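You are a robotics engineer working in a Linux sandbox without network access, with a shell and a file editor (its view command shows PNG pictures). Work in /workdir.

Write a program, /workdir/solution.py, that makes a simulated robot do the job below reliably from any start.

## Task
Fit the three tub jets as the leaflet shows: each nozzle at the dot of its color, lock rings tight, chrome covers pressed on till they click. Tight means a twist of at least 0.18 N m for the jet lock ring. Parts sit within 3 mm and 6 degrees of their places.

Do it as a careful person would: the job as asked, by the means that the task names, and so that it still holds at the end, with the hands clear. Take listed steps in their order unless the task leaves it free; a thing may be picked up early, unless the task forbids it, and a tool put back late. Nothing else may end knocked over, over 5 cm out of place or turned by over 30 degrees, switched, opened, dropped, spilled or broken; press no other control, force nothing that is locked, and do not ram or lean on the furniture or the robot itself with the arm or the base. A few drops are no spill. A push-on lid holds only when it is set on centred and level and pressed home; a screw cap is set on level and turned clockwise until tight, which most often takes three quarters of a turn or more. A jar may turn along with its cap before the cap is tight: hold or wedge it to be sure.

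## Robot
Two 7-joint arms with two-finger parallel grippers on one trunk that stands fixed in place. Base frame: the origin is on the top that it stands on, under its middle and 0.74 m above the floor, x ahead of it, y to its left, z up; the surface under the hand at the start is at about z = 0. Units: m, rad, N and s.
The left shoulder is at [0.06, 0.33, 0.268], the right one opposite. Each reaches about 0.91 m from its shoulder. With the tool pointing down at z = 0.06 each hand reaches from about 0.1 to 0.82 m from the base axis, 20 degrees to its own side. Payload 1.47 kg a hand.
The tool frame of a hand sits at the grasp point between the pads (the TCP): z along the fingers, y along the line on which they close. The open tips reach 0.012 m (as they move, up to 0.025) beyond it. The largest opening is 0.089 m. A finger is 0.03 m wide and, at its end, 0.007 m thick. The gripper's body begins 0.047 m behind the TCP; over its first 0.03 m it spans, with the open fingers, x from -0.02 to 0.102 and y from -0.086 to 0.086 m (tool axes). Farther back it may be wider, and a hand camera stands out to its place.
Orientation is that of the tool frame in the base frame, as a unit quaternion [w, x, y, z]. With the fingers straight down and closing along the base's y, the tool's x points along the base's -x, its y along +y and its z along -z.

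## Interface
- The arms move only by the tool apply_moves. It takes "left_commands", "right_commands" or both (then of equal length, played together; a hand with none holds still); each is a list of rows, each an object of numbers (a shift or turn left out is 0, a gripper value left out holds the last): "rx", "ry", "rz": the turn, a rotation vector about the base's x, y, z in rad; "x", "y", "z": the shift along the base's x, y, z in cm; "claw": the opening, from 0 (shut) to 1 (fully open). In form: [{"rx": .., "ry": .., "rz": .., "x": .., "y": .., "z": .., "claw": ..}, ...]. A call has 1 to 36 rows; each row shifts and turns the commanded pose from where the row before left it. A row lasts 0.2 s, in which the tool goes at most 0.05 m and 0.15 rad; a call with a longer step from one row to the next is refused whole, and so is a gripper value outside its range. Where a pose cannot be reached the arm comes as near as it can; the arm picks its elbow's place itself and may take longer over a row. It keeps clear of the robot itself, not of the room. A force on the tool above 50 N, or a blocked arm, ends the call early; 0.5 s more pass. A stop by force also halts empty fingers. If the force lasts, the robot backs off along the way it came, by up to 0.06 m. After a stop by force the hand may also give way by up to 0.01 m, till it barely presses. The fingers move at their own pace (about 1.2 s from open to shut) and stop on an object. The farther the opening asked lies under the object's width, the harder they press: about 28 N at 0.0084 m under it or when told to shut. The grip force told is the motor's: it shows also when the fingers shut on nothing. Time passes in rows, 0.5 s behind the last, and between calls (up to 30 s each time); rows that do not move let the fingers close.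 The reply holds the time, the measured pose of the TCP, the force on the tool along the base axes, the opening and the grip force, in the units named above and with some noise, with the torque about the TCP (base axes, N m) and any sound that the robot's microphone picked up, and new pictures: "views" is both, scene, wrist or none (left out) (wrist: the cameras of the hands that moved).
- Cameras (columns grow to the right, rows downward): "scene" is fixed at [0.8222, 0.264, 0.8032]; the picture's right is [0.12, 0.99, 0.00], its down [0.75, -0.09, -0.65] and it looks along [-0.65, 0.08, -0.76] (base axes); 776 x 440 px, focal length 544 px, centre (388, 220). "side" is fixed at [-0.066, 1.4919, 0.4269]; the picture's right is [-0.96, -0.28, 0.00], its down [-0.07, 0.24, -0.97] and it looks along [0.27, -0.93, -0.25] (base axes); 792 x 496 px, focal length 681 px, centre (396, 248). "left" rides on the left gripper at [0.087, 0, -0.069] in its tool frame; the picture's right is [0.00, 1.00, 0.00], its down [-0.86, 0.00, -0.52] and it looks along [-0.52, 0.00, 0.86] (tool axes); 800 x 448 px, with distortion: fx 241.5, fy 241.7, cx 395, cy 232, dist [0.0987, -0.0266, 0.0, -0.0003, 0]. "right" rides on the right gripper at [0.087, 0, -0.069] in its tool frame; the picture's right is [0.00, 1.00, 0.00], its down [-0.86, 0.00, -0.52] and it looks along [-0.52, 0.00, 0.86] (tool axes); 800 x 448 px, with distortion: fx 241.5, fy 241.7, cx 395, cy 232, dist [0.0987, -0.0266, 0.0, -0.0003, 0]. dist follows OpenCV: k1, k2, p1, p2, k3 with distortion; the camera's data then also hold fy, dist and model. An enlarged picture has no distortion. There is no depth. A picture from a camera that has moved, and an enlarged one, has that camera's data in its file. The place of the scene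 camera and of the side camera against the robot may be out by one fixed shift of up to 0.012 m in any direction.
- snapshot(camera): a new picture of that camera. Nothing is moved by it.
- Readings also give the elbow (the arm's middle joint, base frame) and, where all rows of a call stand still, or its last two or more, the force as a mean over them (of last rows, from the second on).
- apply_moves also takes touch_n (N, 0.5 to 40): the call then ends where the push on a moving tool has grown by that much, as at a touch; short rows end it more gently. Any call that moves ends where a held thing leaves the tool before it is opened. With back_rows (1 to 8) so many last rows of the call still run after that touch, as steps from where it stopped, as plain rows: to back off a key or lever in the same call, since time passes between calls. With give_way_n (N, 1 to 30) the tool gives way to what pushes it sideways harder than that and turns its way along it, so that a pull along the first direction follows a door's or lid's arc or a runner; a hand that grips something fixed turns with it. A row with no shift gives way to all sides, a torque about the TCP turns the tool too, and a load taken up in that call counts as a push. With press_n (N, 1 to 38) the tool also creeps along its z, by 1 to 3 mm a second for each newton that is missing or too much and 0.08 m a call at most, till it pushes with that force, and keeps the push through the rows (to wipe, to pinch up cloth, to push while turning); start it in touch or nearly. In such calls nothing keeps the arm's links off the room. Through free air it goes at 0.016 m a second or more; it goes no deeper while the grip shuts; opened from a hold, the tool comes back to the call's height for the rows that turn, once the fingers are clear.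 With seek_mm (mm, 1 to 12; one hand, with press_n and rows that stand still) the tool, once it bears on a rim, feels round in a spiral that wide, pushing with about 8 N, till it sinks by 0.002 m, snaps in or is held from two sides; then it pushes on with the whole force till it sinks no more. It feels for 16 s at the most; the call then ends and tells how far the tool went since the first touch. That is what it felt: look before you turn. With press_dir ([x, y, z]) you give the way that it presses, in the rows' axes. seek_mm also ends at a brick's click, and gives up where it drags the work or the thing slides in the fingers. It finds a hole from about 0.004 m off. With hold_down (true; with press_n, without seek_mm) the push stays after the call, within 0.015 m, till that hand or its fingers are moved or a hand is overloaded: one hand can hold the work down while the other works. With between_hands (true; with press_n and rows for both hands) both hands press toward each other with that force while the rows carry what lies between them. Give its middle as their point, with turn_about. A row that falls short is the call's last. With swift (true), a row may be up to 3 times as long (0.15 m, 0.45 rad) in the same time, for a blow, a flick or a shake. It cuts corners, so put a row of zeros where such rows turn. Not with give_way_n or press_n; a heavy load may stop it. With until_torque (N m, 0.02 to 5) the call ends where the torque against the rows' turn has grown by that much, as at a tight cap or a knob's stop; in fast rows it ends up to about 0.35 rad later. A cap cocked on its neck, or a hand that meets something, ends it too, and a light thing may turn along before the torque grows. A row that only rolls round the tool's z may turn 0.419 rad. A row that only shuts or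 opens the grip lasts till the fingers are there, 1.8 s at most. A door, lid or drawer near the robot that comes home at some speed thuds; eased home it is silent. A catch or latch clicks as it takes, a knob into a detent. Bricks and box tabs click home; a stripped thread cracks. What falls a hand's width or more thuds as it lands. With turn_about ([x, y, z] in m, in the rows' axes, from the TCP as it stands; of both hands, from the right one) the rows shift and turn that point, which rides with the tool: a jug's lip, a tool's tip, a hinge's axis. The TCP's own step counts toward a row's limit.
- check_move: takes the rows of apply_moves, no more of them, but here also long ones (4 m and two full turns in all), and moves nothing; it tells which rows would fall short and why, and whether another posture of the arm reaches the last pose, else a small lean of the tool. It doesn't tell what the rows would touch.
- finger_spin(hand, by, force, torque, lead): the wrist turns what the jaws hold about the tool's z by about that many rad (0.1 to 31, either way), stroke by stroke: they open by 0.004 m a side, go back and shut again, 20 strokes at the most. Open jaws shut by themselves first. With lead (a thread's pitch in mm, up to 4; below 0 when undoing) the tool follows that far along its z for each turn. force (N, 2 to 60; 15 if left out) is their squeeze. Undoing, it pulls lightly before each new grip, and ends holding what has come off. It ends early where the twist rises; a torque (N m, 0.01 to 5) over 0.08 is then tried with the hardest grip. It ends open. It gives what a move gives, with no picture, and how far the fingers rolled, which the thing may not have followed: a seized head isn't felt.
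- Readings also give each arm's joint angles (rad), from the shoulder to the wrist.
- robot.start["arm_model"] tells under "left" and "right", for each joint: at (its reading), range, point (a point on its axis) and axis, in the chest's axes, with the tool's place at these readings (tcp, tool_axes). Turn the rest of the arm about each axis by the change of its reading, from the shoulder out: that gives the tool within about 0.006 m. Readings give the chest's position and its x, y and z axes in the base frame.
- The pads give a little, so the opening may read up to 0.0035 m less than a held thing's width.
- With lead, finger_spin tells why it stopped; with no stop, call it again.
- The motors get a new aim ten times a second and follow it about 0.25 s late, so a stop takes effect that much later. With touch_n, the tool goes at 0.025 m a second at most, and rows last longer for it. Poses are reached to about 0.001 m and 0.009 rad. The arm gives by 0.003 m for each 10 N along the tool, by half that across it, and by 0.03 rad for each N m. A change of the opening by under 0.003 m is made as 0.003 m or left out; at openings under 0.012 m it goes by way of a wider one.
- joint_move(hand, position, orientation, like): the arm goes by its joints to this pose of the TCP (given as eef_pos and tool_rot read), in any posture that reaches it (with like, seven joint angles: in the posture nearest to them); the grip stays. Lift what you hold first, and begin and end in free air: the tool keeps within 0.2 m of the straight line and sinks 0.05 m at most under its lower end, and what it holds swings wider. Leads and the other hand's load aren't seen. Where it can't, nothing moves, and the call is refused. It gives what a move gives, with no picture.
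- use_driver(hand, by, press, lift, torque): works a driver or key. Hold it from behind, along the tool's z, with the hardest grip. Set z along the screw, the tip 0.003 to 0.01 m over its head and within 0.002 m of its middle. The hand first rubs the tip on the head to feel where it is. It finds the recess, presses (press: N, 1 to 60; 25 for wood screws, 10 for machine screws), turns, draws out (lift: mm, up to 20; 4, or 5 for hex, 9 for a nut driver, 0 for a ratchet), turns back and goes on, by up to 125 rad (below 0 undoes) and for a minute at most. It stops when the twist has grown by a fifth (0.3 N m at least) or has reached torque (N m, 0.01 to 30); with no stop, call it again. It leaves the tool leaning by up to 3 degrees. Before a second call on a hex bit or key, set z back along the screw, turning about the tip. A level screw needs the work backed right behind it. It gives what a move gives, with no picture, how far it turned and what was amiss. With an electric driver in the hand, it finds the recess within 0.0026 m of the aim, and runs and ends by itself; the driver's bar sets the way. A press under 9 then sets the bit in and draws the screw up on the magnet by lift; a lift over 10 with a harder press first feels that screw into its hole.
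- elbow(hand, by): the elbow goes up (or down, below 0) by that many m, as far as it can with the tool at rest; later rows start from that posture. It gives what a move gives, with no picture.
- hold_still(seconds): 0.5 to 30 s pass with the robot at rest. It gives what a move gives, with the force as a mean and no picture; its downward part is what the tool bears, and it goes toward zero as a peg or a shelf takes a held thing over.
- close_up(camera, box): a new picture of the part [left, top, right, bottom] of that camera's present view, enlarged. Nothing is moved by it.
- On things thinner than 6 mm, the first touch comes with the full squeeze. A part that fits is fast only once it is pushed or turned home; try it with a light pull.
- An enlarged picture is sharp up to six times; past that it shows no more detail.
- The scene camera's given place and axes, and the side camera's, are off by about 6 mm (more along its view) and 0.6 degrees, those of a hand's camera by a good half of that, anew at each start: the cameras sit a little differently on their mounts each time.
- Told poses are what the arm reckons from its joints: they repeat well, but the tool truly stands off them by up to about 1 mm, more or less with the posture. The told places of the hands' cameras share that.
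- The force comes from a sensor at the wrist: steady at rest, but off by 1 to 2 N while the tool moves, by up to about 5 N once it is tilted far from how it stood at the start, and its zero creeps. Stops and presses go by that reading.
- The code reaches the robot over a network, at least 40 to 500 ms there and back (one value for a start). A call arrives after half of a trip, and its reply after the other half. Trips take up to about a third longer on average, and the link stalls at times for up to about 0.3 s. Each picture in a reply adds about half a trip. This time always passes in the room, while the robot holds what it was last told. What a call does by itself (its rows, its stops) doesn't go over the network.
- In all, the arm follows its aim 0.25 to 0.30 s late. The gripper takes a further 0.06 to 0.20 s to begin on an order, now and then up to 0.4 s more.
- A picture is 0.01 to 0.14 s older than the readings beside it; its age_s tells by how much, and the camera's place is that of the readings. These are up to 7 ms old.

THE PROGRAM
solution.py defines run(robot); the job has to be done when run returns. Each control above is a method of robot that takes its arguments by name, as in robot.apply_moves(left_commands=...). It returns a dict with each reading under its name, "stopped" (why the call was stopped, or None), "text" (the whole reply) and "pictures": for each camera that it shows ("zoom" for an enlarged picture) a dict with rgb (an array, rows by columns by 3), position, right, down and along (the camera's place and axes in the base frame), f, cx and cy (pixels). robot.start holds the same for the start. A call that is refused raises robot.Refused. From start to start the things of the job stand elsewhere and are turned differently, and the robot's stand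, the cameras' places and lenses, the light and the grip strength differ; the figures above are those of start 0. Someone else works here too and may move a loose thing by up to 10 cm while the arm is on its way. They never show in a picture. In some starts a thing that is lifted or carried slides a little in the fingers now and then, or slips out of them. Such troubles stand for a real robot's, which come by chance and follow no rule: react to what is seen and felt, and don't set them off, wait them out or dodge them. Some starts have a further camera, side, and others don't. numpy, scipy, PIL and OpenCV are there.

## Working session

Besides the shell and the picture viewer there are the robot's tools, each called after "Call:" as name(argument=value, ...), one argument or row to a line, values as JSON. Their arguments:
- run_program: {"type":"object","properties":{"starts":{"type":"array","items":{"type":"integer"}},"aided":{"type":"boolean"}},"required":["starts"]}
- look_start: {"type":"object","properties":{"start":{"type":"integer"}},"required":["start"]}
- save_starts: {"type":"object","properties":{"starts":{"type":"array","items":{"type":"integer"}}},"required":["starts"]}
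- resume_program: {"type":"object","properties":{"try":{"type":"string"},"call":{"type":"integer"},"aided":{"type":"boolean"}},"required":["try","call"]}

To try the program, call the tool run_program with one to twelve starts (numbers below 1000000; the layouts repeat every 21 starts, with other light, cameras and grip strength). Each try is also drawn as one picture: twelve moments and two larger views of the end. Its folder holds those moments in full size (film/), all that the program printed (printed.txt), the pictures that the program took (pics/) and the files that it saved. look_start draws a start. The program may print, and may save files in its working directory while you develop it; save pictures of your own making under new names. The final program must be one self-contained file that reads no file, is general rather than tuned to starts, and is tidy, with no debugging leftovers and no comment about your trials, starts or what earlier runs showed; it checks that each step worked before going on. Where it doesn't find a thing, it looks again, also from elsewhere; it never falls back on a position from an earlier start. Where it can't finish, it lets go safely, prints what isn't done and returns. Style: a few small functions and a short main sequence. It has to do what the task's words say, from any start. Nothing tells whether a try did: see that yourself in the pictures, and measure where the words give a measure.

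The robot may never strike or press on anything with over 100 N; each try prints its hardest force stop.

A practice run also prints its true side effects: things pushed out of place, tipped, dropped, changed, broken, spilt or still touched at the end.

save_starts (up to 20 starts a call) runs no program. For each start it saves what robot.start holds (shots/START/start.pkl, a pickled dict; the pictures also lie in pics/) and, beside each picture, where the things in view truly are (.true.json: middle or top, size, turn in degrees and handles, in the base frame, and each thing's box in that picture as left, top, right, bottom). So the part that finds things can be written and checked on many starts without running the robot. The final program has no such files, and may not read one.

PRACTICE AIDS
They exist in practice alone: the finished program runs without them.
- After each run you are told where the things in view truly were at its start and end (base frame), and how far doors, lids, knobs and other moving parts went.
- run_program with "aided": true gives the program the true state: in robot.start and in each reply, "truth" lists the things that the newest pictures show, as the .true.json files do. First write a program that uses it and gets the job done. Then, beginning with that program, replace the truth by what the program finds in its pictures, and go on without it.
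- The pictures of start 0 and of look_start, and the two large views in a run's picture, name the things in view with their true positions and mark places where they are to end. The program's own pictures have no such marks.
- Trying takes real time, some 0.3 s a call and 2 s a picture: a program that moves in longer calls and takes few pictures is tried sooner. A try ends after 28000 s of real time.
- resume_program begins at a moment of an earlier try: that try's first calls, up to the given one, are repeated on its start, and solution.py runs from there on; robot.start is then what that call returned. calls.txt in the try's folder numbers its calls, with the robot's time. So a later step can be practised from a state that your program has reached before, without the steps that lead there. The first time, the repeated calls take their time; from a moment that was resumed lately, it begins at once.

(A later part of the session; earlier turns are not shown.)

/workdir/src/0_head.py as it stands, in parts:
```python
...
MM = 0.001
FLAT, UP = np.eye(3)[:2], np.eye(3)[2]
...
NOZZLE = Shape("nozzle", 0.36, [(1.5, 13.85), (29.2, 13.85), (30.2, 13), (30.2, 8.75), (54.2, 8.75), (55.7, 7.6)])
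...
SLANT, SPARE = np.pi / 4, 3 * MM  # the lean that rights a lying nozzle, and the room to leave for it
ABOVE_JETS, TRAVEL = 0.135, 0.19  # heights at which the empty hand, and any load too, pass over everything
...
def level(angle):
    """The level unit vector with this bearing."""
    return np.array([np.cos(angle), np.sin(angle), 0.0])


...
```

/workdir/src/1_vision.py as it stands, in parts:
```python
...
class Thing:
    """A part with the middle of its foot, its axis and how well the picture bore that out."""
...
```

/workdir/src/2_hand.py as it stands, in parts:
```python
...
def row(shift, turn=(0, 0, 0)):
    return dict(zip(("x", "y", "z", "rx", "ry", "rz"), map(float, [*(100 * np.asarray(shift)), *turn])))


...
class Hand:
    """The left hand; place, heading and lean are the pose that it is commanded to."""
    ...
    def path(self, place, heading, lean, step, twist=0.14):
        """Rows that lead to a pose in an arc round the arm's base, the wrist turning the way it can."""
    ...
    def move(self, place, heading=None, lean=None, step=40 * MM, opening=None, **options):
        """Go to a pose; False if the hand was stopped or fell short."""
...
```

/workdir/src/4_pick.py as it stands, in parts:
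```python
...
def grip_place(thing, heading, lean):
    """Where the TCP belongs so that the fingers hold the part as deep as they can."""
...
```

```bash
cd /workdir && cat src/4_pick.py src/5_fit.py; cat dev/log.py dev/build.sh dev/lg.sh
```

```text
# ---------------------------------------------------------------- picking

def grip_place(thing, heading, lean):
    """Where the TCP belongs so that the fingers hold the part as deep as they can."""
    grip, corner, fingers = GRIP[thing.shape], FINGER * abs(np.sin(lean)), tool_axes(heading, lean).apply(UP)
    if thing.upright:
        tips = thing.at(grip.edge + corner - (thing.bar is not None) * 5 * MM)
    else:
        tips = thing.at(grip.edge - MM + FINGER * np.cos(lean) + 22 * MM * max(fingers @ thing.axis, 0))
        tips += UP * (2.5 * MM + corner - thing.shape.radius)
    return tips - fingers * tip_reach(grip.width)


def best_grip(hand, room, thing, choices, needed=-np.inf):
    """Of these headings and leans, the roomiest and plainest that the arm can reach the thing with."""
    rated = []
    for heading, lean in choices:
        place = grip_place(thing, heading, lean)
        wrist = abs(wrap(heading - bearing(place - hand.base)))
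        room_left = room.clearance(place, heading, lean, GRIP[thing.shape].open, thing)
        if wrist < 2.5 and room_left > needed:
            cost = wrist + 25 * abs(lean) + (0.4 * hand.cramp(place, heading, lean) - min(room_left, 12 * MM)) / MM
            rated.append((cost, heading, lean))
    return next(((heading, lean) for _, heading, lean in sorted(rated)
                 if hand.reaches(grip_place(thing, heading, lean), heading, lean)), None)


def upright_choices(thing):
    """A gasket is taken across its bar, and with straight fingers, since it springs out of leaning ones."""
    headings = HEADINGS
    if thing.bar is not None:
        headings = [thing.bar + half + turn for half in (0, np.pi) for turn in (0, -0.2, 0.2)]
    return [(heading, lean) for heading in headings for lean in ((0,) if thing.shape is GASKET else LEANS)]


def take(hand, room, thing, heading, lean):
    """Look closely, go down, close on the thing and lift it; how it lay, or None if it is gone or was missed."""
    grip = GRIP[thing.shape]
    above = thing.middle[2] + thing.extent[1] + 0.055
    place = grip_place(thing, heading, lean)
    hand.move(np.append(place[:2], TRAVEL), heading, lean, opening=grip.open)
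    hand.move(np.append(place[:2], above), heading, lean)
    seen = examine(hand.look(thing.middle, 0.045), thing, 8 * MM)
    room.things.remove(thing)
    if seen.certainty < 1 or seen.colour != thing.colour:
        return None
    heading += wrap(bearing(seen.axis) - bearing(thing.axis)) * (not seen.upright)
    place = grip_place(seen, heading, lean)
    hand.move(np.append(place[:2], above - 0.02), heading, lean)
    hand.move(place, heading, lean, step=4 * MM, touch_n=5)
    if np.linalg.norm(hand.tcp - place) < 2.5 * MM:
        hand.grip(grip.shut)
        if hand.opening < grip.width + 4 * MM and hand.holds(thing.shape) and hand.rise(above + 0.02):
            return seen
        hand.grip(grip.open)
    return None


def put_down(hand, room, thing, heading, lean):
    """Set the held part down as this thing, and let go."""
    place = grip_place(thing, heading, lean)
    hand.rise()
    hand.move(np.append(place[:2], TRAVEL), heading, lean)
    hand.move(place + 0.025 * UP, heading, lean)
    hand.move(place - 8 * MM * UP, heading, lean, step=2 * MM, touch_n=3)
    hand.grip(GRIP[thing.shape].open)
    room.things.append(thing)


def stand_up(hand, room, thing):
    """Take a lying nozzle by its stem with the hand aslant, slant the hand the other way and set it down.

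    Where there is no room for that grip, take it from above and lay it where there is."""
    way = bearing(-thing.axis)
    choice = (best_grip(hand, room, thing, [(way, SLANT)], SPARE)
              or best_grip(hand, room, thing, [(way + half, lean) for half in (0, np.pi) for lean in LEANS]))
    taken = choice and take(hand, room, thing, *choice)
    if not (taken and hand.rise()):
        return
    for spot in [taken.middle - NOZZLE.radius * UP, *room.vacant]:
        if choice[1] == SLANT:
            goal = replace(taken, foot=spot, axis=UP)
            if pose := best_grip(hand, room, goal, [(heading, -SLANT) for heading in HEADINGS], SPARE):
                return put_down(hand, room, goal, *pose)
            continue
        for new_way in bearing(spot - hand.base) + np.array([1.5, -1.5, 1, -1, 2, -2, 0]):
            goal = replace(taken, foot=spot + NOZZLE.radius * (UP + 2 * level(new_way)), axis=-level(new_way))
            poses = [(new_way + choice[0] - way, choice[1]), (new_way, SLANT)]
            if all(best_grip(hand, room, goal, [pose], 3 * SPARE) for pose in poses):
                return put_down(hand, room, goal, *poses[0])
    put_down(hand, room, taken, *choice)


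def pick(hand, room, shape, colour):
    """Find a part and lift it upright; how it stood and was taken, or None."""
    thing = room.find(shape, colour)
    for _ in range(8):
        if thing:
            room.scan(room.overview(thing.middle), [shape])
            thing = room.find(shape, colour)
        if not thing:
            break
        if not thing.upright:
            stand_up(hand, room, thing)
        elif choice := best_grip(hand, room, thing, upright_choices(thing)):
            if taken := take(hand, room, thing, *choice):
                return taken, *choice
    return None


# ---------------------------------------------------------------- fitting

def over(hand, jet, height, turn=0.8, lean=0.0, back=0.0):
    """Bring the TCP over a socket, or so far short of it, with the wrist so far turned."""
    heading = bearing(jet.foot - hand.base) + turn
    spot, clear = jet.foot * [1, 1, 0] - back * level(heading), max(height, ABOVE_JETS)
    return (hand.rise(clear) and hand.move(spot + clear * UP, heading, lean)
            and (height == clear or hand.move(spot + height * UP)))


def hover(hand, room, colour, height, lean):
    """Carry the held part to just short of its socket and see where that is now; None if it isn't found."""
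    for turn in (0.8, -0.8, 0):
        jet = room.jets[colour]
        if not over(hand, jet, height, turn, lean, back=0.04):
            return None
        seen = spot_near(hand.look(jet.middle, 0.045), jet)
        if seen.certainty > 1:
            jet.foot = seen.foot
            return jet
        if turn < 0:
            room.find_panel()
    return None


def in_hand(hand, held, usual):
    """From the TCP to the foot of the held part, which may have slid from its usual place."""
    across, closing, _ = hand.axes.as_matrix().T
    guess = Thing(held.shape, hand.tcp + usual, UP)
    seen = fit(hand.look(guess.middle, 0.04), guess, [across * 7 * MM, closing * 1.5 * MM, UP * 8 * MM], closing * 0.1)
    return seen.foot - hand.tcp if seen.score > 0.25 else usual


def set_on(hand, room, colour, held, lean):
    """Lower the held part into or onto its socket; True if it got as far down as it goes unfastened."""
    shape, rest = held.shape, HOME[held.shape] + PERCH[held.shape]
    for _ in range(3):
        height = JET_TOP + 0.02 + grip_place(held, 0, lean)[2] - held.foot[2]
        jet = hand.holds(shape) and hover(hand, room, colour, height, lean)
        if not (jet and hand.holds(shape)):
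            return False
        usual = held.foot - grip_place(held, hand.heading, lean)
        if shape is GASKET:
            hand.move(jet.foot * [1, 1, 0] - usual + (JET_TOP + 0.02) * UP)
            hand.move(hand.place - 0.03 * UP, step=4 * MM, touch_n=3)
            hand.grip(GRIP[GASKET].shut)
            if not hand.holds(GASKET):
                return False
        offset = in_hand(hand, held, usual)
        hand.move(np.append(jet.foot[:2] - offset[:2], hand.place[2]))
        for _ in range(3):
            hand.move(np.append(hand.place[:2], rest - 3 * MM - offset[2]), step=3 * MM, touch_n=3)
            hand.ease_down(6)
            if hand.tcp[2] + offset[2] < rest + (10 if shape is GASKET else 2) * MM:
                return True
    return False


def press(hand, jet, shape, force, turn=0.8):
    """Press on a part's top with the fingertips; how far above its home they came to rest."""
    opening = GRIP[shape].press
    home = HOME[shape] + shape.height + tip_reach(opening)
    hand.rise(ABOVE_JETS)
    hand.grip(opening)
    if over(hand, jet, home + 0.02, turn):
        hand.move(np.append(jet.foot[:2], home - 0.016), step=2 * MM, touch_n=force)
    return hand.tcp[2] - home


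def surround(hand, jet, tips, opening, turn=0.8):
    """Lower the open fingers on both sides of what sits on a socket, till their tips are at this height."""
    hand.rise(ABOVE_JETS)
    hand.grip(opening)
    place = np.append(jet.foot[:2], tips + tip_reach(0.046))
    return over(hand, jet, place[2] + 0.025, turn) and hand.move(place, step=4 * MM, touch_n=5)


def centre(hand, jet, shape, tips):
    """Close the fingers from two sides on a part that hangs askew, which shifts it onto the socket's axis."""
    for turn in (0.8, -0.8):
        if surround(hand, jet, tips, 2 * shape.radius + 0.024, turn):
            hand.grip(2 * shape.radius)
            hand.grip(GRIP[shape].open)


def seat_nozzle(hand, jet, height):
    jet.shape, jet.foot = STEM, np.append(jet.foot[:2], HOME[STEM])
    return height < 2 * MM or press(hand, jet, NOZZLE, 15) < 2 * MM


def seat_gasket(hand, jet, height):
    for force in (20, 30, 30, 40):
        if height > 12 * MM or force > 20:
            centre(hand, jet, GASKET, PANEL + 2 * MM)
        heights = [press(hand, jet, GASKET, force, turn) for turn in (0.8, -0.8)]
        if max(np.abs(heights)) < 2.2 * MM:
            return True
    return False


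def screw_ring(hand, jet, height):
    for _ in range(4):
        tight = False
        if surround(hand, jet, HOME[RING] + np.clip(height, 0, 9 * MM) + 5 * MM, GRIP[RING].open):
            hand.reading = hand.robot.finger_spin(hand="left", by=28, force=20, torque=0.25, lead=2)
            hand.adopt_pose()
            tight = "torque asked" in (hand.reading["stopped"] or "")
        height = press(hand, jet, RING, 4)
        if tight and abs(height) < 2.2 * MM:
            return True
    return False


def click_cover(hand, jet, height):
    for force, turn in ((30, 0.8), (40, -0.8), (40, 0)):
        if "snap" not in hand.heard:
            height = press(hand, jet, COVER, force, turn)
    return "snap" in hand.heard and abs(height) < 2.2 * MM


def mount(hand, room, colour, shape, fasten):
    """Fetch one part, put it on its socket, feel that it is there, and fasten it."""
    for _ in range(4):
        picked = pick(hand, room, shape, colour)
        if not picked:
            break
        held, heading, lean = picked
        hand.heard = ""
        if not set_on(hand, room, colour, held, lean) and hand.holds(shape):
            put_down(hand, room, held, heading, lean)
            continue
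        hand.grip(GRIP[shape].open)
        if shape is NOZZLE:
            room.vacant.append(held.foot)
        height = press(hand, room.jets[colour], shape, 4)
        if height > -2 * MM:
            return fasten(hand, room.jets[colour], height)
    return False


def run(robot):
    parked = np.array([0.3, -0.3, 0.36]) - robot.start["right_eef_pos"]
    robot.apply_moves(right_commands=[row(parked / 12)] * 12)
    hand = Hand(robot)
    room = Room(hand)
    if not (room.find_panel() and any(calibrate(hand, socket) for socket in room.sockets_by_ease()) and room.find_panel()):
        print("Nothing is done: the panel's sockets were not found.")
        return
    for view in room.tour():
        room.scan(view, [NOZZLE])
    colours = sorted(room.jets, key=lambda colour: not any(t.colour == colour and t.upright for t in room.things))
    for shape, fasten in ((NOZZLE, seat_nozzle), (GASKET, seat_gasket), (RING, screw_ring), (COVER, click_cover)):
        for colour in list(colours):
            if not mount(hand, room, colour, shape, fasten):
                print(f"The {colour} jet is not done, from its {shape.name} on.")
                colours.remove(colour)
    hand.rise(0.25)


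# ======== development logging
import time as _time, pickle as _pickle
np.set_printoptions(precision=4, suppress=True, linewidth=200)
_L=[]; _P=[]; _S={'clock':0,'truth':None,'n':0,'pic':0,'depth':0}
def _log(s): _L.append(f"{_S['n']:3d} [{_S['clock']:6.1f}] {'  '*_S['depth']}{s}"); open('log.txt','w').write('\n'.join(_L)+'\n')
def _fmt(x):
    if isinstance(x,Thing): return f"<{x.shape.name} {x.colour or ''} {np.round(x.foot*1000,1)} ax={np.round(x.axis,2)} s={x.score:.2f}{'' if x.bar is None else ' bar=%.2f'%x.bar}>"
    if isinstance(x,Shape): return x.name
    if isinstance(x,np.ndarray): return str(np.round(x*1000,1))
    if isinstance(x,float): return f'{x:.4f}'
    if isinstance(x,(tuple,list)): return '('+', '.join(map(_fmt,x))+')' if len(x)<8 else '..'
    if isinstance(x,dict): return '{'+', '.join(f'{k}:{_fmt(v)}' for k,v in x.items())+'}'
    if isinstance(x,(Hand,Room,View)) or callable(x): return ''
    return str(x)
class _Robot:
    def __init__(s,r): s._r=r; s.start=r.start; s.Refused=r.Refused
    def __getattr__(s,name):
        f=getattr(s._r,name)
        def call(**kw):
            r=f(**kw); _S['n']+=1; _S['clock']=r.get('clock',_S['clock'])
            if r.get('truth'): _S['truth']=r['truth']
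            ex={a:b for a,b in r.items() if not a.startswith(('left','right','chest','stopped')) and a not in('text','pictures','truth','clock','arm_model')}
            if name=='close_up': _S['pic']+=1; _log(f"picture #{_S['pic']}")
            elif name=='check_move':
                if 'every row' not in r['text']: _log('check '+r['text'][26:170])
            elif r['stopped'] or ex or name!='apply_moves' or 'touch_n' in kw or 'press_n' in kw or (len(kw.get('left_commands',[]))==1 and r['left_finger_force']>1 and r['left_grip_width']>0.005):
                _log(f"{name[:5]} {kw.get('touch_n','')}{'ease' if 'press_n' in kw else ''} p={np.array(r['left_eef_pos'])*1000} w={r['left_grip_width']} ff={r['left_finger_force']} F={r['left_force']} Tz={r['left_ft_torque'][2]} {(r['stopped'] or '').replace('stopped in ','').replace(' (left hand)','').replace('the force on the tool changed by as much as was asked','touch').split('; the comm')[0][:150]} {ex or ''}")
            return r
        return call
def _wrap(f,name,quiet=False,nest=True):
    def g(*a,**k):
        args=' '.join(filter(None,map(_fmt,a)))
        if nest: _log(f'{name} {args}'); _S['depth']+=1
        try: r=f(*a,**k)
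        finally:
            if nest: _S['depth']-=1
        if not (quiet and (r or 'touch_n' in k)): _log(f"{name} -> {_fmt(r)}" if nest else f"{name} {args if quiet else _fmt(a[2:]) if name=='press' else ''} -> {_fmt(r)}")
        return r
    return g
def _fit(f):
    def g(view,guess,*a):
        r=f(view,guess,*a)
        if not _S.get('scan'):
            t=[q for q in (_S['truth'] or []) if r.shape.name in q['name'] and np.linalg.norm(q['centre']-r.middle)<0.02]
            _log(f"fit {_fmt(r)} moved {_fmt(r.foot-guess.foot)}"+(f" err {_fmt(r.middle-t[0]['centre'])} tilt {t[0]['tilt']}" if t else ''))
        return r
    return g
def _quiet(f,name):
    def g(self,*a,**k):
        _S['scan']=1; t=_time.process_time(); old=list(self.things); r=f(self,*a,**k); _S['scan']=0
        _log(f"{name} {_time.process_time()-t:.1f}s "+(_fmt(r) if r is not None else ' '.join(_fmt(x) for x in self.things if x not in old))); return r
    return g
fit=_fit(fit); Room.scan=_quiet(Room.scan,'scan'); Room.sockets_in=_quiet(Room.sockets_in,'sockets'); Hand.move=_wrap(Hand.move,'MOVE',True,False)
for _n in 'best_grip in_hand press'.split(): globals()[_n]=_wrap(globals()[_n],_n,False,False)
for _n in 'calibrate take put_down stand_up set_on centre mount'.split():
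    if _n in globals(): globals()[_n]=_wrap(globals()[_n],_n)
_cal=calibrate
def calibrate(hand,room):
    r=_cal(hand,room); _log(f'camera mount {hand.mount.tolist()}'); return r
_run=run
def run(robot):
    _run(_Robot(robot)); _log(f'end cpu {_time.process_time():.0f}')
#!/bin/bash
# no argument: the plain program; with an argument: the library parts plus that dev file
cd /workdir
if [ -z "$1" ]; then cat src/*.py > solution.py; else cat src/*.py dev/$1 > solution.py; fi
#!/bin/bash
# lg.sh run from_pattern lines
f=/workdir/runs/$1/log.txt
n=$(grep -n -m1 -- "$2" $f | cut -d: -f1)
tail -n +$n $f | grep -v "picture #\|press ->" | sed -E 's/ ax=\[-?0\.0? +-?0\.0? +1\. ?\]//g; s/ +/ /g; s/\[ /[/g; s/ \]/]/g' | head -${3:-60} | cut -c1-${4:-190}
```

```bash
cd /workdir && dev/lg.sh 023_start3 "mount yellow nozzle" 45 260; echo ------; grep -n "mount" runs/023_start6/log.txt | cut -c1-120
```

```text
 80 [172.2] mount yellow nozzle
 83 [177.9] scan 1.4s <nozzle yellow [138.3 505. 22.8] ax=[-1. -0.09 0.] s=0.45>
 83 [177.9] stand_up <nozzle yellow [138.3 505. 22.8] ax=[-1. -0.09 0.] s=0.45>
 84 [177.9] best_grip -> (0.0950, 0.7854)
 84 [177.9] take <nozzle yellow [138.3 505. 22.8] ax=[-1. -0.09 0.] s=0.45> 0.0950 0.7854
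 86 [185.8] MOVE [78.3 499.3 91.6] 0.0950 0.7854 -> False
 87 [185.8] fit <nozzle yellow [136.6 501.8 13.4] ax=[-1. -0.09 0.] s=0.56> moved [-1.8 -3.2 -9.4] err [-1.2 0.4 -0.6] tilt 90
 88 [187.8] MOVE [76.5 496.5 71.6] 0.0881 0.7854 -> False
 89 [190.2] apply 5 p=[78.4 498.6 92.3] w=0.0361 ff=0.2 F=[-0.4, -1.3, 3.7] Tz=0.13 
 89 [190.2] take -> None
 89 [190.2] stand_up -> None
 92 [195.7] scan 1.4s <nozzle yellow [138.4 504.8 23.] ax=[-1. -0.09 0.] s=0.47>
 92 [195.7] stand_up <nozzle yellow [138.4 504.8 23.] ax=[-1. -0.09 0.] s=0.47>
 93 [195.7] best_grip -> (0.0885, 0.7854)
 93 [195.7] take <nozzle yellow [138.4 504.8 23.] ax=[-1. -0.09 0.] s=0.47> 0.0885 0.7854
 95 [203.8] MOVE [78.4 499.4 91.8] 0.0885 0.7854 -> False
 96 [203.8] fit <nozzle yellow [136.7 501.7 13.4] ax=[-1. -0.09 0.] s=0.52> moved [-1.7 -3.1 -9.6] err [-1. 0.2 -0.6] tilt 90
 97 [205.9] MOVE [76.7 496.3 71.8] 0.0885 0.7854 -> False
 98 [207.9] apply 5 p=[77.5 498.8 85.5] w=0.0361 ff=0.2 F=[-0.5, -1.2, 3.4] Tz=0.13 
 98 [207.9] take -> None
 98 [207.9] stand_up -> None
101 [213.6] scan 1.4s <nozzle yellow [138.1 504.1 21.2] ax=[-1. -0.09 0.] s=0.45>
101 [213.6] stand_up <nozzle yellow [138.1 504.1 21.2] ax=[-1. -0.09 0.] s=0.45>
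102 [213.6] best_grip -> (0.0911, 0.7854)
102 [213.6] take <nozzle yellow [138.1 504.1 21.2] ax=[-1. -0.09 0.] s=0.45> 0.0911 0.7854
104 [221.8] MOVE [78.1 498.6 90.] 0.0911 0.7854 -> False
105 [221.8] fit <nozzle yellow [136.8 501.6 13.3] ax=[-1. -0.09 0.] s=0.54> moved [-1.4 -2.5 -7.9] err [-1. 0.1 -0.7] tilt 90
106 [224.1] MOVE [76.7 496.2 70.] 0.0891 0.7854 -> False
107 [225.9] apply 5 p=[78. 499. 88.8] w=0.0361 ff=0.1 F=[-0.7, -1.0, 3.6] Tz=0.1 
107 [225.9] take -> None
107 [225.9] stand_up -> None
110 [231.1] scan 1.4s <nozzle yellow [138.6 504.6 22.9] ax=[-1. -0.09 0.] s=0.46>
110 [231.1] stand_up <nozzle yellow [138.6 504.6 22.9] ax=[-1. -0.09 0.] s=0.46>
111 [231.1] best_grip -> (0.0933, 0.7854)
111 [231.1] take <nozzle yellow [138.6 504.6 22.9] ax=[-1. -0.09 0.] s=0.46> 0.0933 0.7854
113 [239.4] MOVE [78.5 498.9 91.7] 0.0933 0.7854 -> False
114 [239.4] fit <nozzle yellow [136.7 501.5 13.7] ax=[-1. -0.09 0.] s=0.54> moved [-1.9 -3. -9.1] err [-1.1 0.1 -0.3] tilt 90
115 [241.7] MOVE [76.6 496.2 71.7] 0.0888 0.7854 -> False
116 [243.6] apply 5 p=[78. 498.3 88.8] w=0.0361 ff=0.0 F=[-0.3, -1.2, 3.5] Tz=0.12 
116 [243.6] take -> None
116 [243.6] stand_up -> None
119 [248.9] scan 1.4s <nozzle yellow [138.4 505.2 23.4] ax=[-1. -0.1 0.] s=0.47>
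119 [248.9] stand_up <nozzle yellow [138.4 505.2 23.4] ax=[-1. -0.1 0.] s=0.47>
120 [248.9] best_grip -> (0.0990, 0.7854)
120 [248.9] take <nozzle yellow [138.4 505.2 23.4] ax=[-1. -0.1 0.] s=0.47> 0.0990 0.7854
------
47: 15 [  22.9] camera mount [0.0004150441685288094, 4.423391340824281e-05, 0.0061422876288728815, -0.001471483630292063
62: 29 [  50.0] mount grey nozzle
87: 55 [  90.9] mount -> True
88: 55 [  90.9] mount yellow nozzle
113: 82 [ 130.0] mount -> True
114: 82 [ 130.0] mount blue nozzle
139:109 [ 169.3] mount -> True
140:109 [ 169.3] mount grey gasket
169:148 [ 223.7] mount -> True
170:148 [ 223.7] mount yellow gasket
210:213 [ 318.2] mount -> True
211:213 [ 318.2] mount blue gasket
250:277 [ 415.7] mount -> True
251:277 [ 415.7] mount grey lock ring
278:314 [ 543.6] mount -> True
279:314 [ 543.6] mount yellow lock ring
306:350 [ 670.6] mount -> True
307:350 [ 670.6] mount blue lock ring
334:386 [ 797.9] mount -> True
335:386 [ 797.9] mount grey cover
360:416 [ 841.6] mount -> True
361:416 [ 841.6] mount yellow cover
386:447 [ 886.1] mount -> True
387:447 [ 886.1] mount blue cover
416:488 [ 951.8] mount -> False
```

```bash
cd /workdir && dev/lg.sh 023_start6 "mount blue cover" 40 260; echo; echo -----; dev/lg.sh 023_start19 "mount blue cover" 40 260
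```

```text
447 [886.1] mount blue cover
450 [890.6] scan 1.4s <cover [378.1 74.5 7.7] s=0.46>
451 [890.6] best_grip -> (5.5851, 0)
451 [890.6] take <cover [378.1 74.5 7.7] s=0.46> 5.5851 0
454 [894.6] fit <cover [378.2 74.1 7.7] s=0.51> moved [0.1 -0.3 0.] err [0.2 -0.9 0.1] tilt 0
456 [898.5] apply 5 p=[378.2 74.1 32.1] w=0.0689 ff=0.1 F=[-0.6, 0.5, 0.4] Tz=0.01 
457 [900.4] apply p=[378.2 74.2 32.2] w=0.0564 ff=27.6 F=[-0.4, 0.2, 0.3] Tz=0.01 
458 [901.6] take -> <cover [378.2 74.1 7.7] s=0.51>
458 [901.6] set_on blue <cover [378.2 74.1 7.7] s=0.51> 0
461 [906.3] fit <stem [252. 448.4 69.5] s=0.55> moved [0.1 -0.4 0.]
461 [906.3] fit <stem [256.6 469.9 69.5] s=0.08> moved [-0.2 0.1 0.]
461 [906.3] fit <stem [237.8 459.7 69.5] s=0.13> moved [-2. -2.1 0.]
462 [906.3] fit <cover [245.8 409.6 115.] ax=[0. 0.02 1.] s=0.49> moved [0.4 -0.7 0.1] err [-0.2 -0.1 0.5] tilt 0
462 [906.3] in_hand -> [0.4 -0.7 -24.4]
464 [912.3] apply 3 p=[252.2 449.3 86.5] w=0.0564 ff=27.2 F=[-0.9, 0.6, 0.2] Tz=0.01 row 19: touch 
465 [914.4] apply ease p=[252.1 449.8 83.7] w=0.0564 ff=27.2 F=[-0.3, 0.1, 5.3] Tz=0.0 
465 [914.4] set_on -> True
472 [924.5] apply 4 p=[252.4 448.5 110.6] w=0.024 ff=0.1 F=[-1.3, -0.2, 1.3] Tz=0.01 row 11: touch 
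472 [924.5] press (cover, 4) -> 0.0013
477 [932.1] apply 30 p=[252.8 448.8 110.4] w=0.0235 ff=0.1 F=[0.2, 0.7, 2.1] Tz=0.0 row 17: touch 
477 [932.1] press (cover, 30, 0.8000) -> 0.0011
483 [942.9] apply 40 p=[252.4 448.7 110.6] w=0.0235 ff=0.0 F=[-0.8, 0.0, 2.6] Tz=0.0 row 17: touch 
483 [942.9] press (cover, 40, -0.8000) -> 0.0013
488 [951.8] apply 40 p=[252.2 448.8 109.3] w=0.018 ff=0.0 F=[-0.7, 0.5, 0.1] Tz=0.0 row 18: touch 
488 [951.8] press (cover, 40, 0) -> -0.0000
488 [951.8] mount -> False
489 [953.4] apply p=[251.5 448.6 250.2] w=0.0245 ff=0.0 F=[-0.6, 0.2, 0.0] Tz=0.0 {'heard': 'snap'}
489 [953.4] end cpu 28

-----
468 [962.4] mount blue cover
471 [967.1] scan 1.7s <cover [414.1 58.7 8.] s=0.46>
472 [967.1] best_grip -> (5.5851, 0)
472 [967.1] take <cover [414.1 58.7 8.] s=0.46> 5.5851 0
475 [971.8] fit <cover [414. 58.9 7.5] s=0.56> moved [-0.1 0.2 -0.6] err [-0. -0.1 -0.1] tilt 0
477 [976.0] apply 5 p=[413.8 58.8 32.6] w=0.0686 ff=0.0 F=[-0.4, 0.4, -0.2] Tz=-0.01 
478 [978.0] apply p=[414.1 58.6 32.7] w=0.0554 ff=27.9 F=[-0.7, 0.4, 3.1] Tz=-0.02 
479 [979.2] take -> <cover [414. 58.9 7.5] s=0.56>
479 [979.2] set_on blue <cover [414. 58.9 7.5] s=0.56> 0
482 [984.1] fit <stem [253.6 450.1 69.5] s=0.54> moved [-0.1 0.2 0.]
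482 [984.1] fit <stem [268. 459.7 69.5] s=0.20> moved [0.2 -1.2 0.]
482 [984.1] fit <stem [220.8 416.2 69.5] s=0.14> moved [0. 0.3 0.]
483 [984.1] fit <cover [245.5 411.1 113.1] s=0.54> moved [-0.1 0.4 -1.7] err [0.5 0.1 -0.5] tilt 0
483 [984.1] in_hand -> [-0.1 0.4 -26.1]
485 [990.6] apply 3 p=[253.9 449.7 84.7] w=0.0554 ff=26.8 F=[1.3, 1.1, -4.2] Tz=0.01 row 20: touch 
486 [992.8] apply ease p=[253.9 449.6 83.1] w=0.0551 ff=27.1 F=[0.4, 0.9, 5.0] Tz=0.11 {'heard': 'snap'}
486 [992.8] set_on -> True
487 [994.5] apply p=[253.9 449.6 83.1] w=0.0683 ff=0.1 F=[-0.5, 0.5, -0.3] Tz=-0.01 {'heard': 'pop'}
493 [1003.4] apply 4 p=[254. 450.4 110.7] w=0.0241 ff=0.0 F=[0.3, 0.7, 0.5] Tz=0.0 row 12: touch 
493 [1003.4] press (cover, 4) -> 0.0014
493 [1003.4] mount -> True
494 [1005.0] end cpu 34
```

```bash
cd /workdir && for r in runs/02[0-3]_start*; do [ -f $r/log.txt ] || continue; echo "== $r"; n=$(grep -n -m1 "mount .* cover" $r/log.txt | cut -d: -f1); [ -z "$n" ] && continue; tail -n +$n $r/log.txt | grep -E "ease|heard|apply (30|40|4) |mount" | sed -E 's/ +/ /g; s/\[ /[/g; s/ \]/]/g' | cut -c1-170; done
```

```text
== runs/021_start0
== runs/021_start1
== runs/021_start3
351 [747.5] mount grey cover
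370 [785.7] apply ease p=[254.6 148.9 82.6] w=0.0552 ff=28.0 F=[-1.6, 0.5, 6.6] Tz=-0.02 
376 [797.2] apply 30 p=[254.4 147.9 109.4] w=0.0269 ff=1.3 F=[1.1, -0.3, 0.4] Tz=-0.02 row 12: touch {'heard': 'snap'}
380 [801.6] mount -> True
== runs/021_start6
383 [510.6] mount grey cover
645 [866.8] mount -> False
== runs/022_start3
== runs/023_start1
399 [926.3] mount grey cover
417 [957.8] apply ease p=[253.5 250.6 82.8] w=0.056 ff=27.4 F=[-0.2, 1.0, 4.9] Tz=-0.01 
424 [970.3] apply 4 p=[253.6 250.3 110.] w=0.0244 ff=0.1 F=[0.6, 0.9, 1.1] Tz=-0.01 row 12: touch 
429 [979.3] apply 30 p=[254.1 249.5 108.8] w=0.0244 ff=0.0 F=[0.9, 0.7, 1.2] Tz=-0.03 row 18: touch {'heard': 'snap'}
429 [979.3] mount -> True
429 [979.3] mount yellow cover
447 [1009.4] apply ease p=[253.7 350.8 83.2] w=0.0564 ff=26.7 F=[-0.1, -1.3, 6.6] Tz=-0.02 
454 [1021.3] apply 4 p=[253.6 350.1 110.1] w=0.0236 ff=0.3 F=[1.1, 0.4, 1.4] Tz=-0.02 row 12: touch 
459 [1030.2] apply 30 p=[255. 350.1 108.8] w=0.0236 ff=0.1 F=[-0.4, 0.8, 3.7] Tz=-0.02 row 18: touch {'heard': 'snap'}
459 [1030.2] mount -> True
459 [1030.2] mount blue cover
478 [1065.4] apply ease p=[254.3 451.7 83.4] w=0.0568 ff=27.2 F=[1.5, 0.8, 6.0] Tz=-0.02 
485 [1077.6] apply 4 p=[254.5 450.2 110.1] w=0.0236 ff=0.1 F=[0.8, 0.1, 1.1] Tz=-0.01 row 13: touch 
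490 [1086.3] apply 30 p=[254.9 450.6 109.1] w=0.0192 ff=0.0 F=[1.2, 1.2, 0.6] Tz=-0.01 row 17: touch 
491 [1087.5] apply p=[253.6 450.8 134.5] w=0.024 ff=0.0 F=[0.6, 1.4, -0.4] Tz=-0.01 {'heard': 'snap'}
495 [1097.9] apply 40 p=[255. 453. 108.8] w=0.0204 ff=1.4 F=[-2.2, -2.1, 4.9] Tz=-0.01 row 20: touch 
495 [1097.9] mount -> True
== runs/023_start19
408 [867.3] mount grey cover
426 [896.0] apply ease p=[252.5 249.7 83.1] w=0.0568 ff=26.8 F=[-0.7, 0.3, 5.8] Tz=0.0 
432 [905.7] apply 4 p=[251.4 249.7 110.8] w=0.0244 ff=0.1 F=[-0.6, 0.6, 0.7] Tz=-0.01 row 12: touch 
437 [913.9] apply 30 p=[252.6 247.9 109.8] w=0.0175 ff=0.1 F=[-2.2, 4.6, 4.6] Tz=0.02 row 18: touch {'heard': 'snap'}
437 [913.9] mount -> True
437 [913.9] mount yellow cover
456 [943.4] apply ease p=[253.1 349.9 82.6] w=0.0568 ff=27.5 F=[-7.8, 1.9, 11.1] Tz=0.02 
463 [954.3] apply 4 p=[253.2 349.3 110.7] w=0.0244 ff=0.1 F=[-0.5, 0.4, 0.4] Tz=-0.01 row 12: touch 
468 [962.4] apply 30 p=[253.6 349. 109.8] w=0.0175 ff=7.0 F=[-0.5, 0.5, 0.5] Tz=0.0 row 17: touch {'heard': 'snap'}
468 [962.4] mount -> True
468 [962.4] mount blue cover
486 [992.8] apply ease p=[253.9 449.6 83.1] w=0.0551 ff=27.1 F=[0.4, 0.9, 5.0] Tz=0.11 {'heard': 'snap'}
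487 [994.5] apply p=[253.9 449.6 83.1] w=0.0683 ff=0.1 F=[-0.5, 0.5, -0.3] Tz=-0.01 {'heard': 'pop'}
493 [1003.4] apply 4 p=[254. 450.4 110.7] w=0.0241 ff=0.0 F=[0.3, 0.7, 0.5] Tz=0.0 row 12: touch 
493 [1003.4] mount -> True
== runs/023_start3
304 [758.9] mount blue cover
322 [795.7] apply ease p=[252.7 349.7 83.] w=0.0568 ff=28.1 F=[-0.8, 0.4, 6.6] Tz=-0.02 
329 [809.1] apply 4 p=[252.8 350.7 110.6] w=0.0244 ff=0.8 F=[0.0, 0.3, 1.1] Tz=-0.02 row 11: touch 
334 [819.2] apply 30 p=[253.2 350. 109.3] w=0.0224 ff=0.1 F=[0.6, 0.3, 0.3] Tz=-0.03 row 16: touch 
335 [820.6] apply p=[252.4 350.2 135.1] w=0.0235 ff=0.1 F=[0.9, 0.4, -0.3] Tz=-0.03 {'heard': 'snap'}
339 [832.1] apply 40 p=[253.8 351.4 109.1] w=0.0179 ff=0.0 F=[-4.0, 0.1, 9.4] Tz=-0.07 row 19: touch 
339 [832.1] mount -> True
339 [832.1] mount grey cover
369 [891.0] apply ease p=[254.2 149.4 83.5] w=0.0568 ff=27.4 F=[0.1, 1.5, 6.8] Tz=0.0 
376 [904.4] apply 4 p=[254. 148.7 110.8] w=0.0235 ff=0.1 F=[0.1, 0.5, 1.1] Tz=-0.03 row 12: touch 
381 [914.4] apply 30 p=[253.8 148.8 110.] w=0.0188 ff=0.2 F=[-0.6, 2.3, 3.7] Tz=-0.01 row 17: touch {'heard': 'snap'}
381 [914.4] mount -> True
== runs/023_start6
386 [797.9] mount grey cover
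404 [824.0] apply ease p=[253.4 249.3 83.8] w=0.0569 ff=27.3 F=[-1.3, 0.6, 5.1] Tz=0.01 
411 [834.1] apply 4 p=[253. 248.8 110.5] w=0.0235 ff=0.0 F=[-0.9, 0.3, 1.1] Tz=0.01 row 11: touch 
416 [841.6] apply 30 p=[254.1 247.9 109.3] w=0.024 ff=0.0 F=[-0.9, -0.5, 3.1] Tz=0.02 row 17: touch {'heard': 'snap'}
416 [841.6] mount -> True
416 [841.6] mount yellow cover
435 [868.6] apply ease p=[253.1 349.5 83.3] w=0.0569 ff=27.7 F=[-2.2, 1.0, 7.6] Tz=0.01 
442 [878.6] apply 4 p=[252.6 349.2 110.4] w=0.0245 ff=0.0 F=[-1.2, 0.0, 1.5] Tz=0.0 row 12: touch 
447 [886.1] apply 30 p=[253.5 348.9 109.4] w=0.0293 ff=0.1 F=[0.0, 0.2, 0.7] Tz=0.01 row 16: touch {'heard': 'snap'}
447 [886.1] mount -> True
447 [886.1] mount blue cover
465 [914.4] apply ease p=[252.1 449.8 83.7] w=0.0564 ff=27.2 F=[-0.3, 0.1, 5.3] Tz=0.0 
472 [924.5] apply 4 p=[252.4 448.5 110.6] w=0.024 ff=0.1 F=[-1.3, -0.2, 1.3] Tz=0.01 row 11: touch 
477 [932.1] apply 30 p=[252.8 448.8 110.4] w=0.0235 ff=0.1 F=[0.2, 0.7, 2.1] Tz=0.0 row 17: touch 
483 [942.9] apply 40 p=[252.4 448.7 110.6] w=0.0235 ff=0.0 F=[-0.8, 0.0, 2.6] Tz=0.0 row 17: touch 
488 [951.8] apply 40 p=[252.2 448.8 109.3] w=0.018 ff=0.0 F=[-0.7, 0.5, 0.1] Tz=0.0 row 18: touch 
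488 [951.8] mount -> False
489 [953.4] apply p=[251.5 448.6 250.2] w=0.0245 ff=0.0 F=[-0.6, 0.2, 0.0] Tz=0.0 {'heard': 'snap'}
```

```bash
cd /workdir; grep -h "heard" runs/*/log.txt | grep -o "'heard': '[^']*'" | sort | uniq -c
```

```text
      1 'heard': 'pop'
     12 'heard': 'snap'
```

```bash
cd /workdir && cat dev/x3.py; sed -n 78,95p runs/023_start3/calls.txt | cut -c1-250; grep -n "camera mount" runs/023_start3/log.txt; grep -n "^ *[0-9]* \[.*sockets" runs/023_start3/log.txt | tail -1 | cut -c1-400
```

```text
def run(robot):
    robot.start = robot.hold_still(seconds=0.5) | {'pictures': robot.snapshot(camera='left')['pictures'], 'arm_model': {'left': {'point': [[0.06,0.33,0]]}}}
    hand = Hand(robot); hand.lean = 0; h = hand.heading
    out = open('log.txt','w')
    def show(tag):
        r = hand.reading
        print(tag, np.round(hand.tcp*1000,1), 'q', r['left_joint angles'], 'elbow', r['left_elbow'], r['left_force'], r['text'][:300].replace('\n',' ') if tag=='down' else '', file=out, flush=True)
    show('start')
    thing = Thing(NOZZLE, np.array([.1375,.5014,.0139]), -level(0.094))
    def checks():
        for heading, lean in ((0.094,0),(0.094,0.3),(0.094,-0.3),(0.094,SLANT),(0.094+np.pi,0)):
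            rows = hand.path(grip_place(thing,heading,lean), heading, lean, step=60*MM, twist=0.4)
            print(heading, lean, robot.check_move(left_commands=rows)['text'][:420].replace('\n',' '), file=out, flush=True)
    checks()
    hand.move(grip_place(thing,0.094,0), 0.094, 0, step=4*MM); show('down')
    hand.rise(0.1)
    for by in (0.05,-0.1):
        hand.reading = robot.elbow(hand='left', by=by); show(f'elbow {by}')
        hand.move(grip_place(thing,0.094,0), 0.094, 0, step=10*MM); show('down')
        hand.rise(0.1)
78 167.0 s apply_moves
79 168.4 s apply_moves
80 172.2 s apply_moves
81 173.8 s apply_moves
82 177.9 s apply_moves
83 178.5 s close_up
84 180.6 s check_move
85 184.1 s apply_moves
86 185.8 s apply_moves
87 186.3 s close_up
88 187.8 s apply_moves
89 190.2 s apply_moves
90 192.2 s apply_moves
91 195.7 s apply_moves
92 196.3 s close_up
93 198.4 s check_move
94 201.8 s apply_moves
95 203.8 s apply_moves
47: 15 [  30.7] camera mount [0.00034434415600338405, -0.0021872733570705845, 0.0005149131012335437, 0.003660674906938449, 0.0033349892804119554, -0.00037422359646070545]
49: 17 [  36.7] sockets 0.1s {blue:<socket  [253.2 350.2  69. ] ax=[0. 0. 1.] s=0.89>, yellow:<socket  [252.8 250.   69. ] ax=[0. 0. 1.] s=0.88>, grey:<socket  [252.4 149.8  69. ] ax=[0. 0. 1.] s=0.86>}
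```

```bash
cd /workdir && cat > dev/x4.py <<'EOF'
def run(robot):
    robot.start = robot.hold_still(seconds=0.5) | {'pictures': robot.snapshot(camera='left')['pictures'], 'arm_model': {'left': {'point': [[0.06,0.33,0]]}}}
    hand = Hand(robot); hand.lean = 0
    out = open('log.txt','w')
    def show(tag, text=False):
        r = hand.reading
        print(tag, np.round(hand.tcp*1000,1), 'h/l', round(hand.heading,2), round(hand.lean,2), 'q', r['left_joint angles'], 'elbow', r['left_elbow'], r['left_force'], r['stopped'], r['text'][:500].replace('\n',' ') if text else '', file=out, flush=True)
    show('start')
    thing = Thing(NOZZLE, np.array([.1375,.5014,.0139]), -level(0.094))
    place = grip_place(thing, 0.094, SLANT)
    rows = hand.path(np.append(place[:2], TRAVEL), 0.094, SLANT, step=60 * MM, twist=0.3) + [row((place[2] - TRAVEL) / 8 * UP)] * 8
    print(robot.check_move(left_commands=rows)['text'], file=out)
    print(hand.move(np.append(place[:2], TRAVEL), 0.094, SLANT, opening=0.036), file=out); show('travel')
    for z in (0.15, 0.12, 0.09, 0.07, 0.05):
        print(robot.check_move(left_commands=hand.path(np.append(place[:2], z), 0.094, SLANT, step=0.04))['text'], file=out)
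        ok = hand.move(np.append(place[:2], z), 0.094, SLANT); show(f'z {z} {ok}', not ok)
EOF
dev/build.sh x4.py
```

```text
(no output)
```

Call:
resume_program(
  try="023_start3",
  call=83,
)

```text
start 3: the program ran to its end; ended at 195 s after 14 calls; force stops 0; side effects: none; picture: runs/024_start3/film.png
truly, at the start (base frame, m): blue jet nozzle middle [0.268, 0.575, 0.035], turned -179.0 degrees; jet gasket middle [0.213, 0.035, 0.017], turned -90.0 degrees; yellow jet nozzle middle [0.11, 0.499, 0.014], turned -85.0 degrees; jet gasket middle [0.258, -0.05, 0.017], turned -90.0 degrees; grey jet nozzle middle [0.265, 0.501, 0.035], turned 9.0 degrees; jet gasket middle [0.303, 0.035, 0.017], turned -90.0 degrees; jet lock ring middle [0.443, 0.498, 0.015], turned 42.0 degrees; chrome jet cover middle [0.424, 0.179, 0.021], turned -139.0 degrees; jet lock ring middle [0.403, 0.415, 0.015], turned -90.0 degrees; chrome jet cover middle [0.375, 0.09, 0.021], turned 170.0 degrees; jet lock ring middle [0.374, 0.33, 0.015], turned -111.0 degrees; chrome jet cover middle [0.436, -0.002, 0.021], turned -111.0 degrees; jet panel middle [0.253, 0.25, 0.039], turned -90.0 degrees; tub jets board middle [0.328, 0.25, 0.007], turned -90.0 degrees; tub jets leaflet middle [0.6, 0.25, 0.133], turned -90.0 degrees
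truly, at the end (base frame, m): blue jet nozzle middle [0.252, 0.35, 0.067], turned -177.0 degrees; jet gasket middle [0.213, 0.035, 0.017], turned -90.0 degrees; yellow jet nozzle middle [0.11, 0.499, 0.014], turned -85.0 degrees; jet gasket middle [0.258, -0.05, 0.017], turned -90.0 degrees; grey jet nozzle middle [0.253, 0.15, 0.067], turned -28.0 degrees; jet gasket middle [0.303, 0.035, 0.017], turned -90.0 degrees; jet lock ring middle [0.443, 0.498, 0.015], turned 42.0 degrees; chrome jet cover middle [0.424, 0.179, 0.021], turned -139.0 degrees; jet lock ring middle [0.403, 0.415, 0.015], turned -90.0 degrees; chrome jet cover middle [0.375, 0.09, 0.021], turned 170.0 degrees; jet lock ring middle [0.374, 0.33, 0.015], turned -111.0 degrees; chrome jet cover middle [0.436, -0.002, 0.021], turned -111.0 degrees; jet panel middle [0.253, 0.25, 0.039], turned -90.0 degrees; teal pajama top middle [0.31, -0.328, 0.022], its own corners (two of the hem, then the upper outer ends) [[0.333, -0.379, 0.003], [0.304, -0.324, 0.002], [0.372, -0.296, 0.001], [0.195, -0.372, 0.002]], the middle of its top edge [0.275, -0.283, 0.002], 22% lying open; tub jets board middle [0.328, 0.25, 0.007], turned -90.0 degrees; folded pajama top middle [0.577, -0.364, 0.031], turned 1.0 degrees
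```

```bash
cd /workdir && cat runs/024_start3/log.txt
```

```text
start [110.7 502.7 230.2] h/l 1.29 0 q [-0.354, -1.41, -0.552, 2.772, -0.548, 1.723, 0.745] elbow [-0.2142, 0.258, 0.359] [0.0, 0.1, -0.1] None 
every row is in reach
True
travel [ 77.4 495.9 189.7] h/l 0.09 0.79 q [-1.173, -1.848, -1.218, 2.927, -0.539, 1.625, -1.138] elbow [-0.097, 0.085, 0.205] [-0.6, -1.2, 3.9] None 
every row is in reach
z 0.15 True [ 77.8 496.3 149.8] h/l 0.09 0.79 q [-1.258, -1.89, -1.424, 2.971, -0.723, 1.653, -1.178] elbow [-0.0761, 0.079, 0.183] [0.0, -1.2, 3.6] None 
every row is in reach
z 0.12 True [ 77.8 495.8 120.2] h/l 0.09 0.79 q [-1.326, -1.981, -1.613, 2.983, -0.899, 1.733, -1.176] elbow [-0.0559, 0.0831, 0.1489] [-0.1, -1.2, 3.6] None 
left hand would fall short: row 1 (row 1: the arm would meet the robot's body; short by 0.028 m and 0.0 rad; another posture of the arm reaches the last pose)
z 0.09 False [ 77.8 495.6 117.1] h/l 0.1 0.78 q [-1.333, -1.974, -1.627, 2.986, -0.911, 1.731, -1.185] elbow [-0.0541, 0.0811, 0.15] [-0.6, -1.0, 3.6] None clock: 191.0 left_eef_pos: [0.0778, 0.4956, 0.1171] left_tool_rot: [-0.021, 0.924, 0.043, 0.38] left_force: [-0.6, -1.0, 3.6] left_ft_torque: [0.07, 0.31, 0.11] left_grip_width: 0.0361 left_finger_force: 0.0 left_joint angles: [-1.333, -1.974, -1.627, 2.986, -0.911, 1.731, -1.185] left_elbow: [-0.0541, 0.0811, 0.15] left hand out of reach, approached as far as the arm can: row 1 (row 1: the arm would meet the robot's body; short by 0.028 m and 0.0 rad) right_eef_pos: [0.2999, -0.2999, 0.3607] ri
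left hand would fall short: row 1, 2 (row 1: the arm would meet the robot's body; short by 0.024 m and 0.0 rad; another posture of the arm reaches the last pose)
z 0.07 False [ 77.8 495.6 117.2] h/l 0.1 0.78 q [-1.333, -1.974, -1.627, 2.986, -0.911, 1.731, -1.185] elbow [-0.0541, 0.0811, 0.15] [-0.7, -1.0, 3.5] None clock: 192.8 left_eef_pos: [0.0778, 0.4956, 0.1172] left_tool_rot: [-0.021, 0.924, 0.043, 0.38] left_force: [-0.7, -1.0, 3.5] left_ft_torque: [0.07, 0.29, 0.09] left_grip_width: 0.0361 left_finger_force: 0.2 left_joint angles: [-1.333, -1.974, -1.627, 2.986, -0.911, 1.731, -1.185] left_elbow: [-0.0541, 0.0811, 0.15] left hand out of reach, approached as far as the arm can: row 1 (row 1: the arm would meet the robot's body; short by 0.024 m and 0.0 rad) right_eef_pos: [0.2999, -0.2999, 0.3607] ri
left hand would fall short: row 1, 2 (row 1: the arm would meet the robot's body; short by 0.034 m and 0.0 rad; another posture of the arm reaches the last pose)
z 0.05 False [ 77.8 495.6 117.2] h/l 0.1 0.78 q [-1.333, -1.974, -1.627, 2.986, -0.911, 1.731, -1.185] elbow [-0.0541, 0.0811, 0.15] [-0.6, -0.9, 3.5] None clock: 194.9 left_eef_pos: [0.0778, 0.4956, 0.1172] left_tool_rot: [-0.021, 0.924, 0.043, 0.38] left_force: [-0.6, -0.9, 3.5] left_ft_torque: [0.06, 0.3, 0.09] left_grip_width: 0.0361 left_finger_force: 0.2 left_joint angles: [-1.333, -1.974, -1.627, 2.986, -0.911, 1.731, -1.185] left_elbow: [-0.0541, 0.0811, 0.15] left hand out of reach, approached as far as the arm can: row 1 (row 1: the arm would meet the robot's body; short by 0.034 m and 0.0 rad) right_eef_pos: [0.2999, -0.2999, 0.3607] rig
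```

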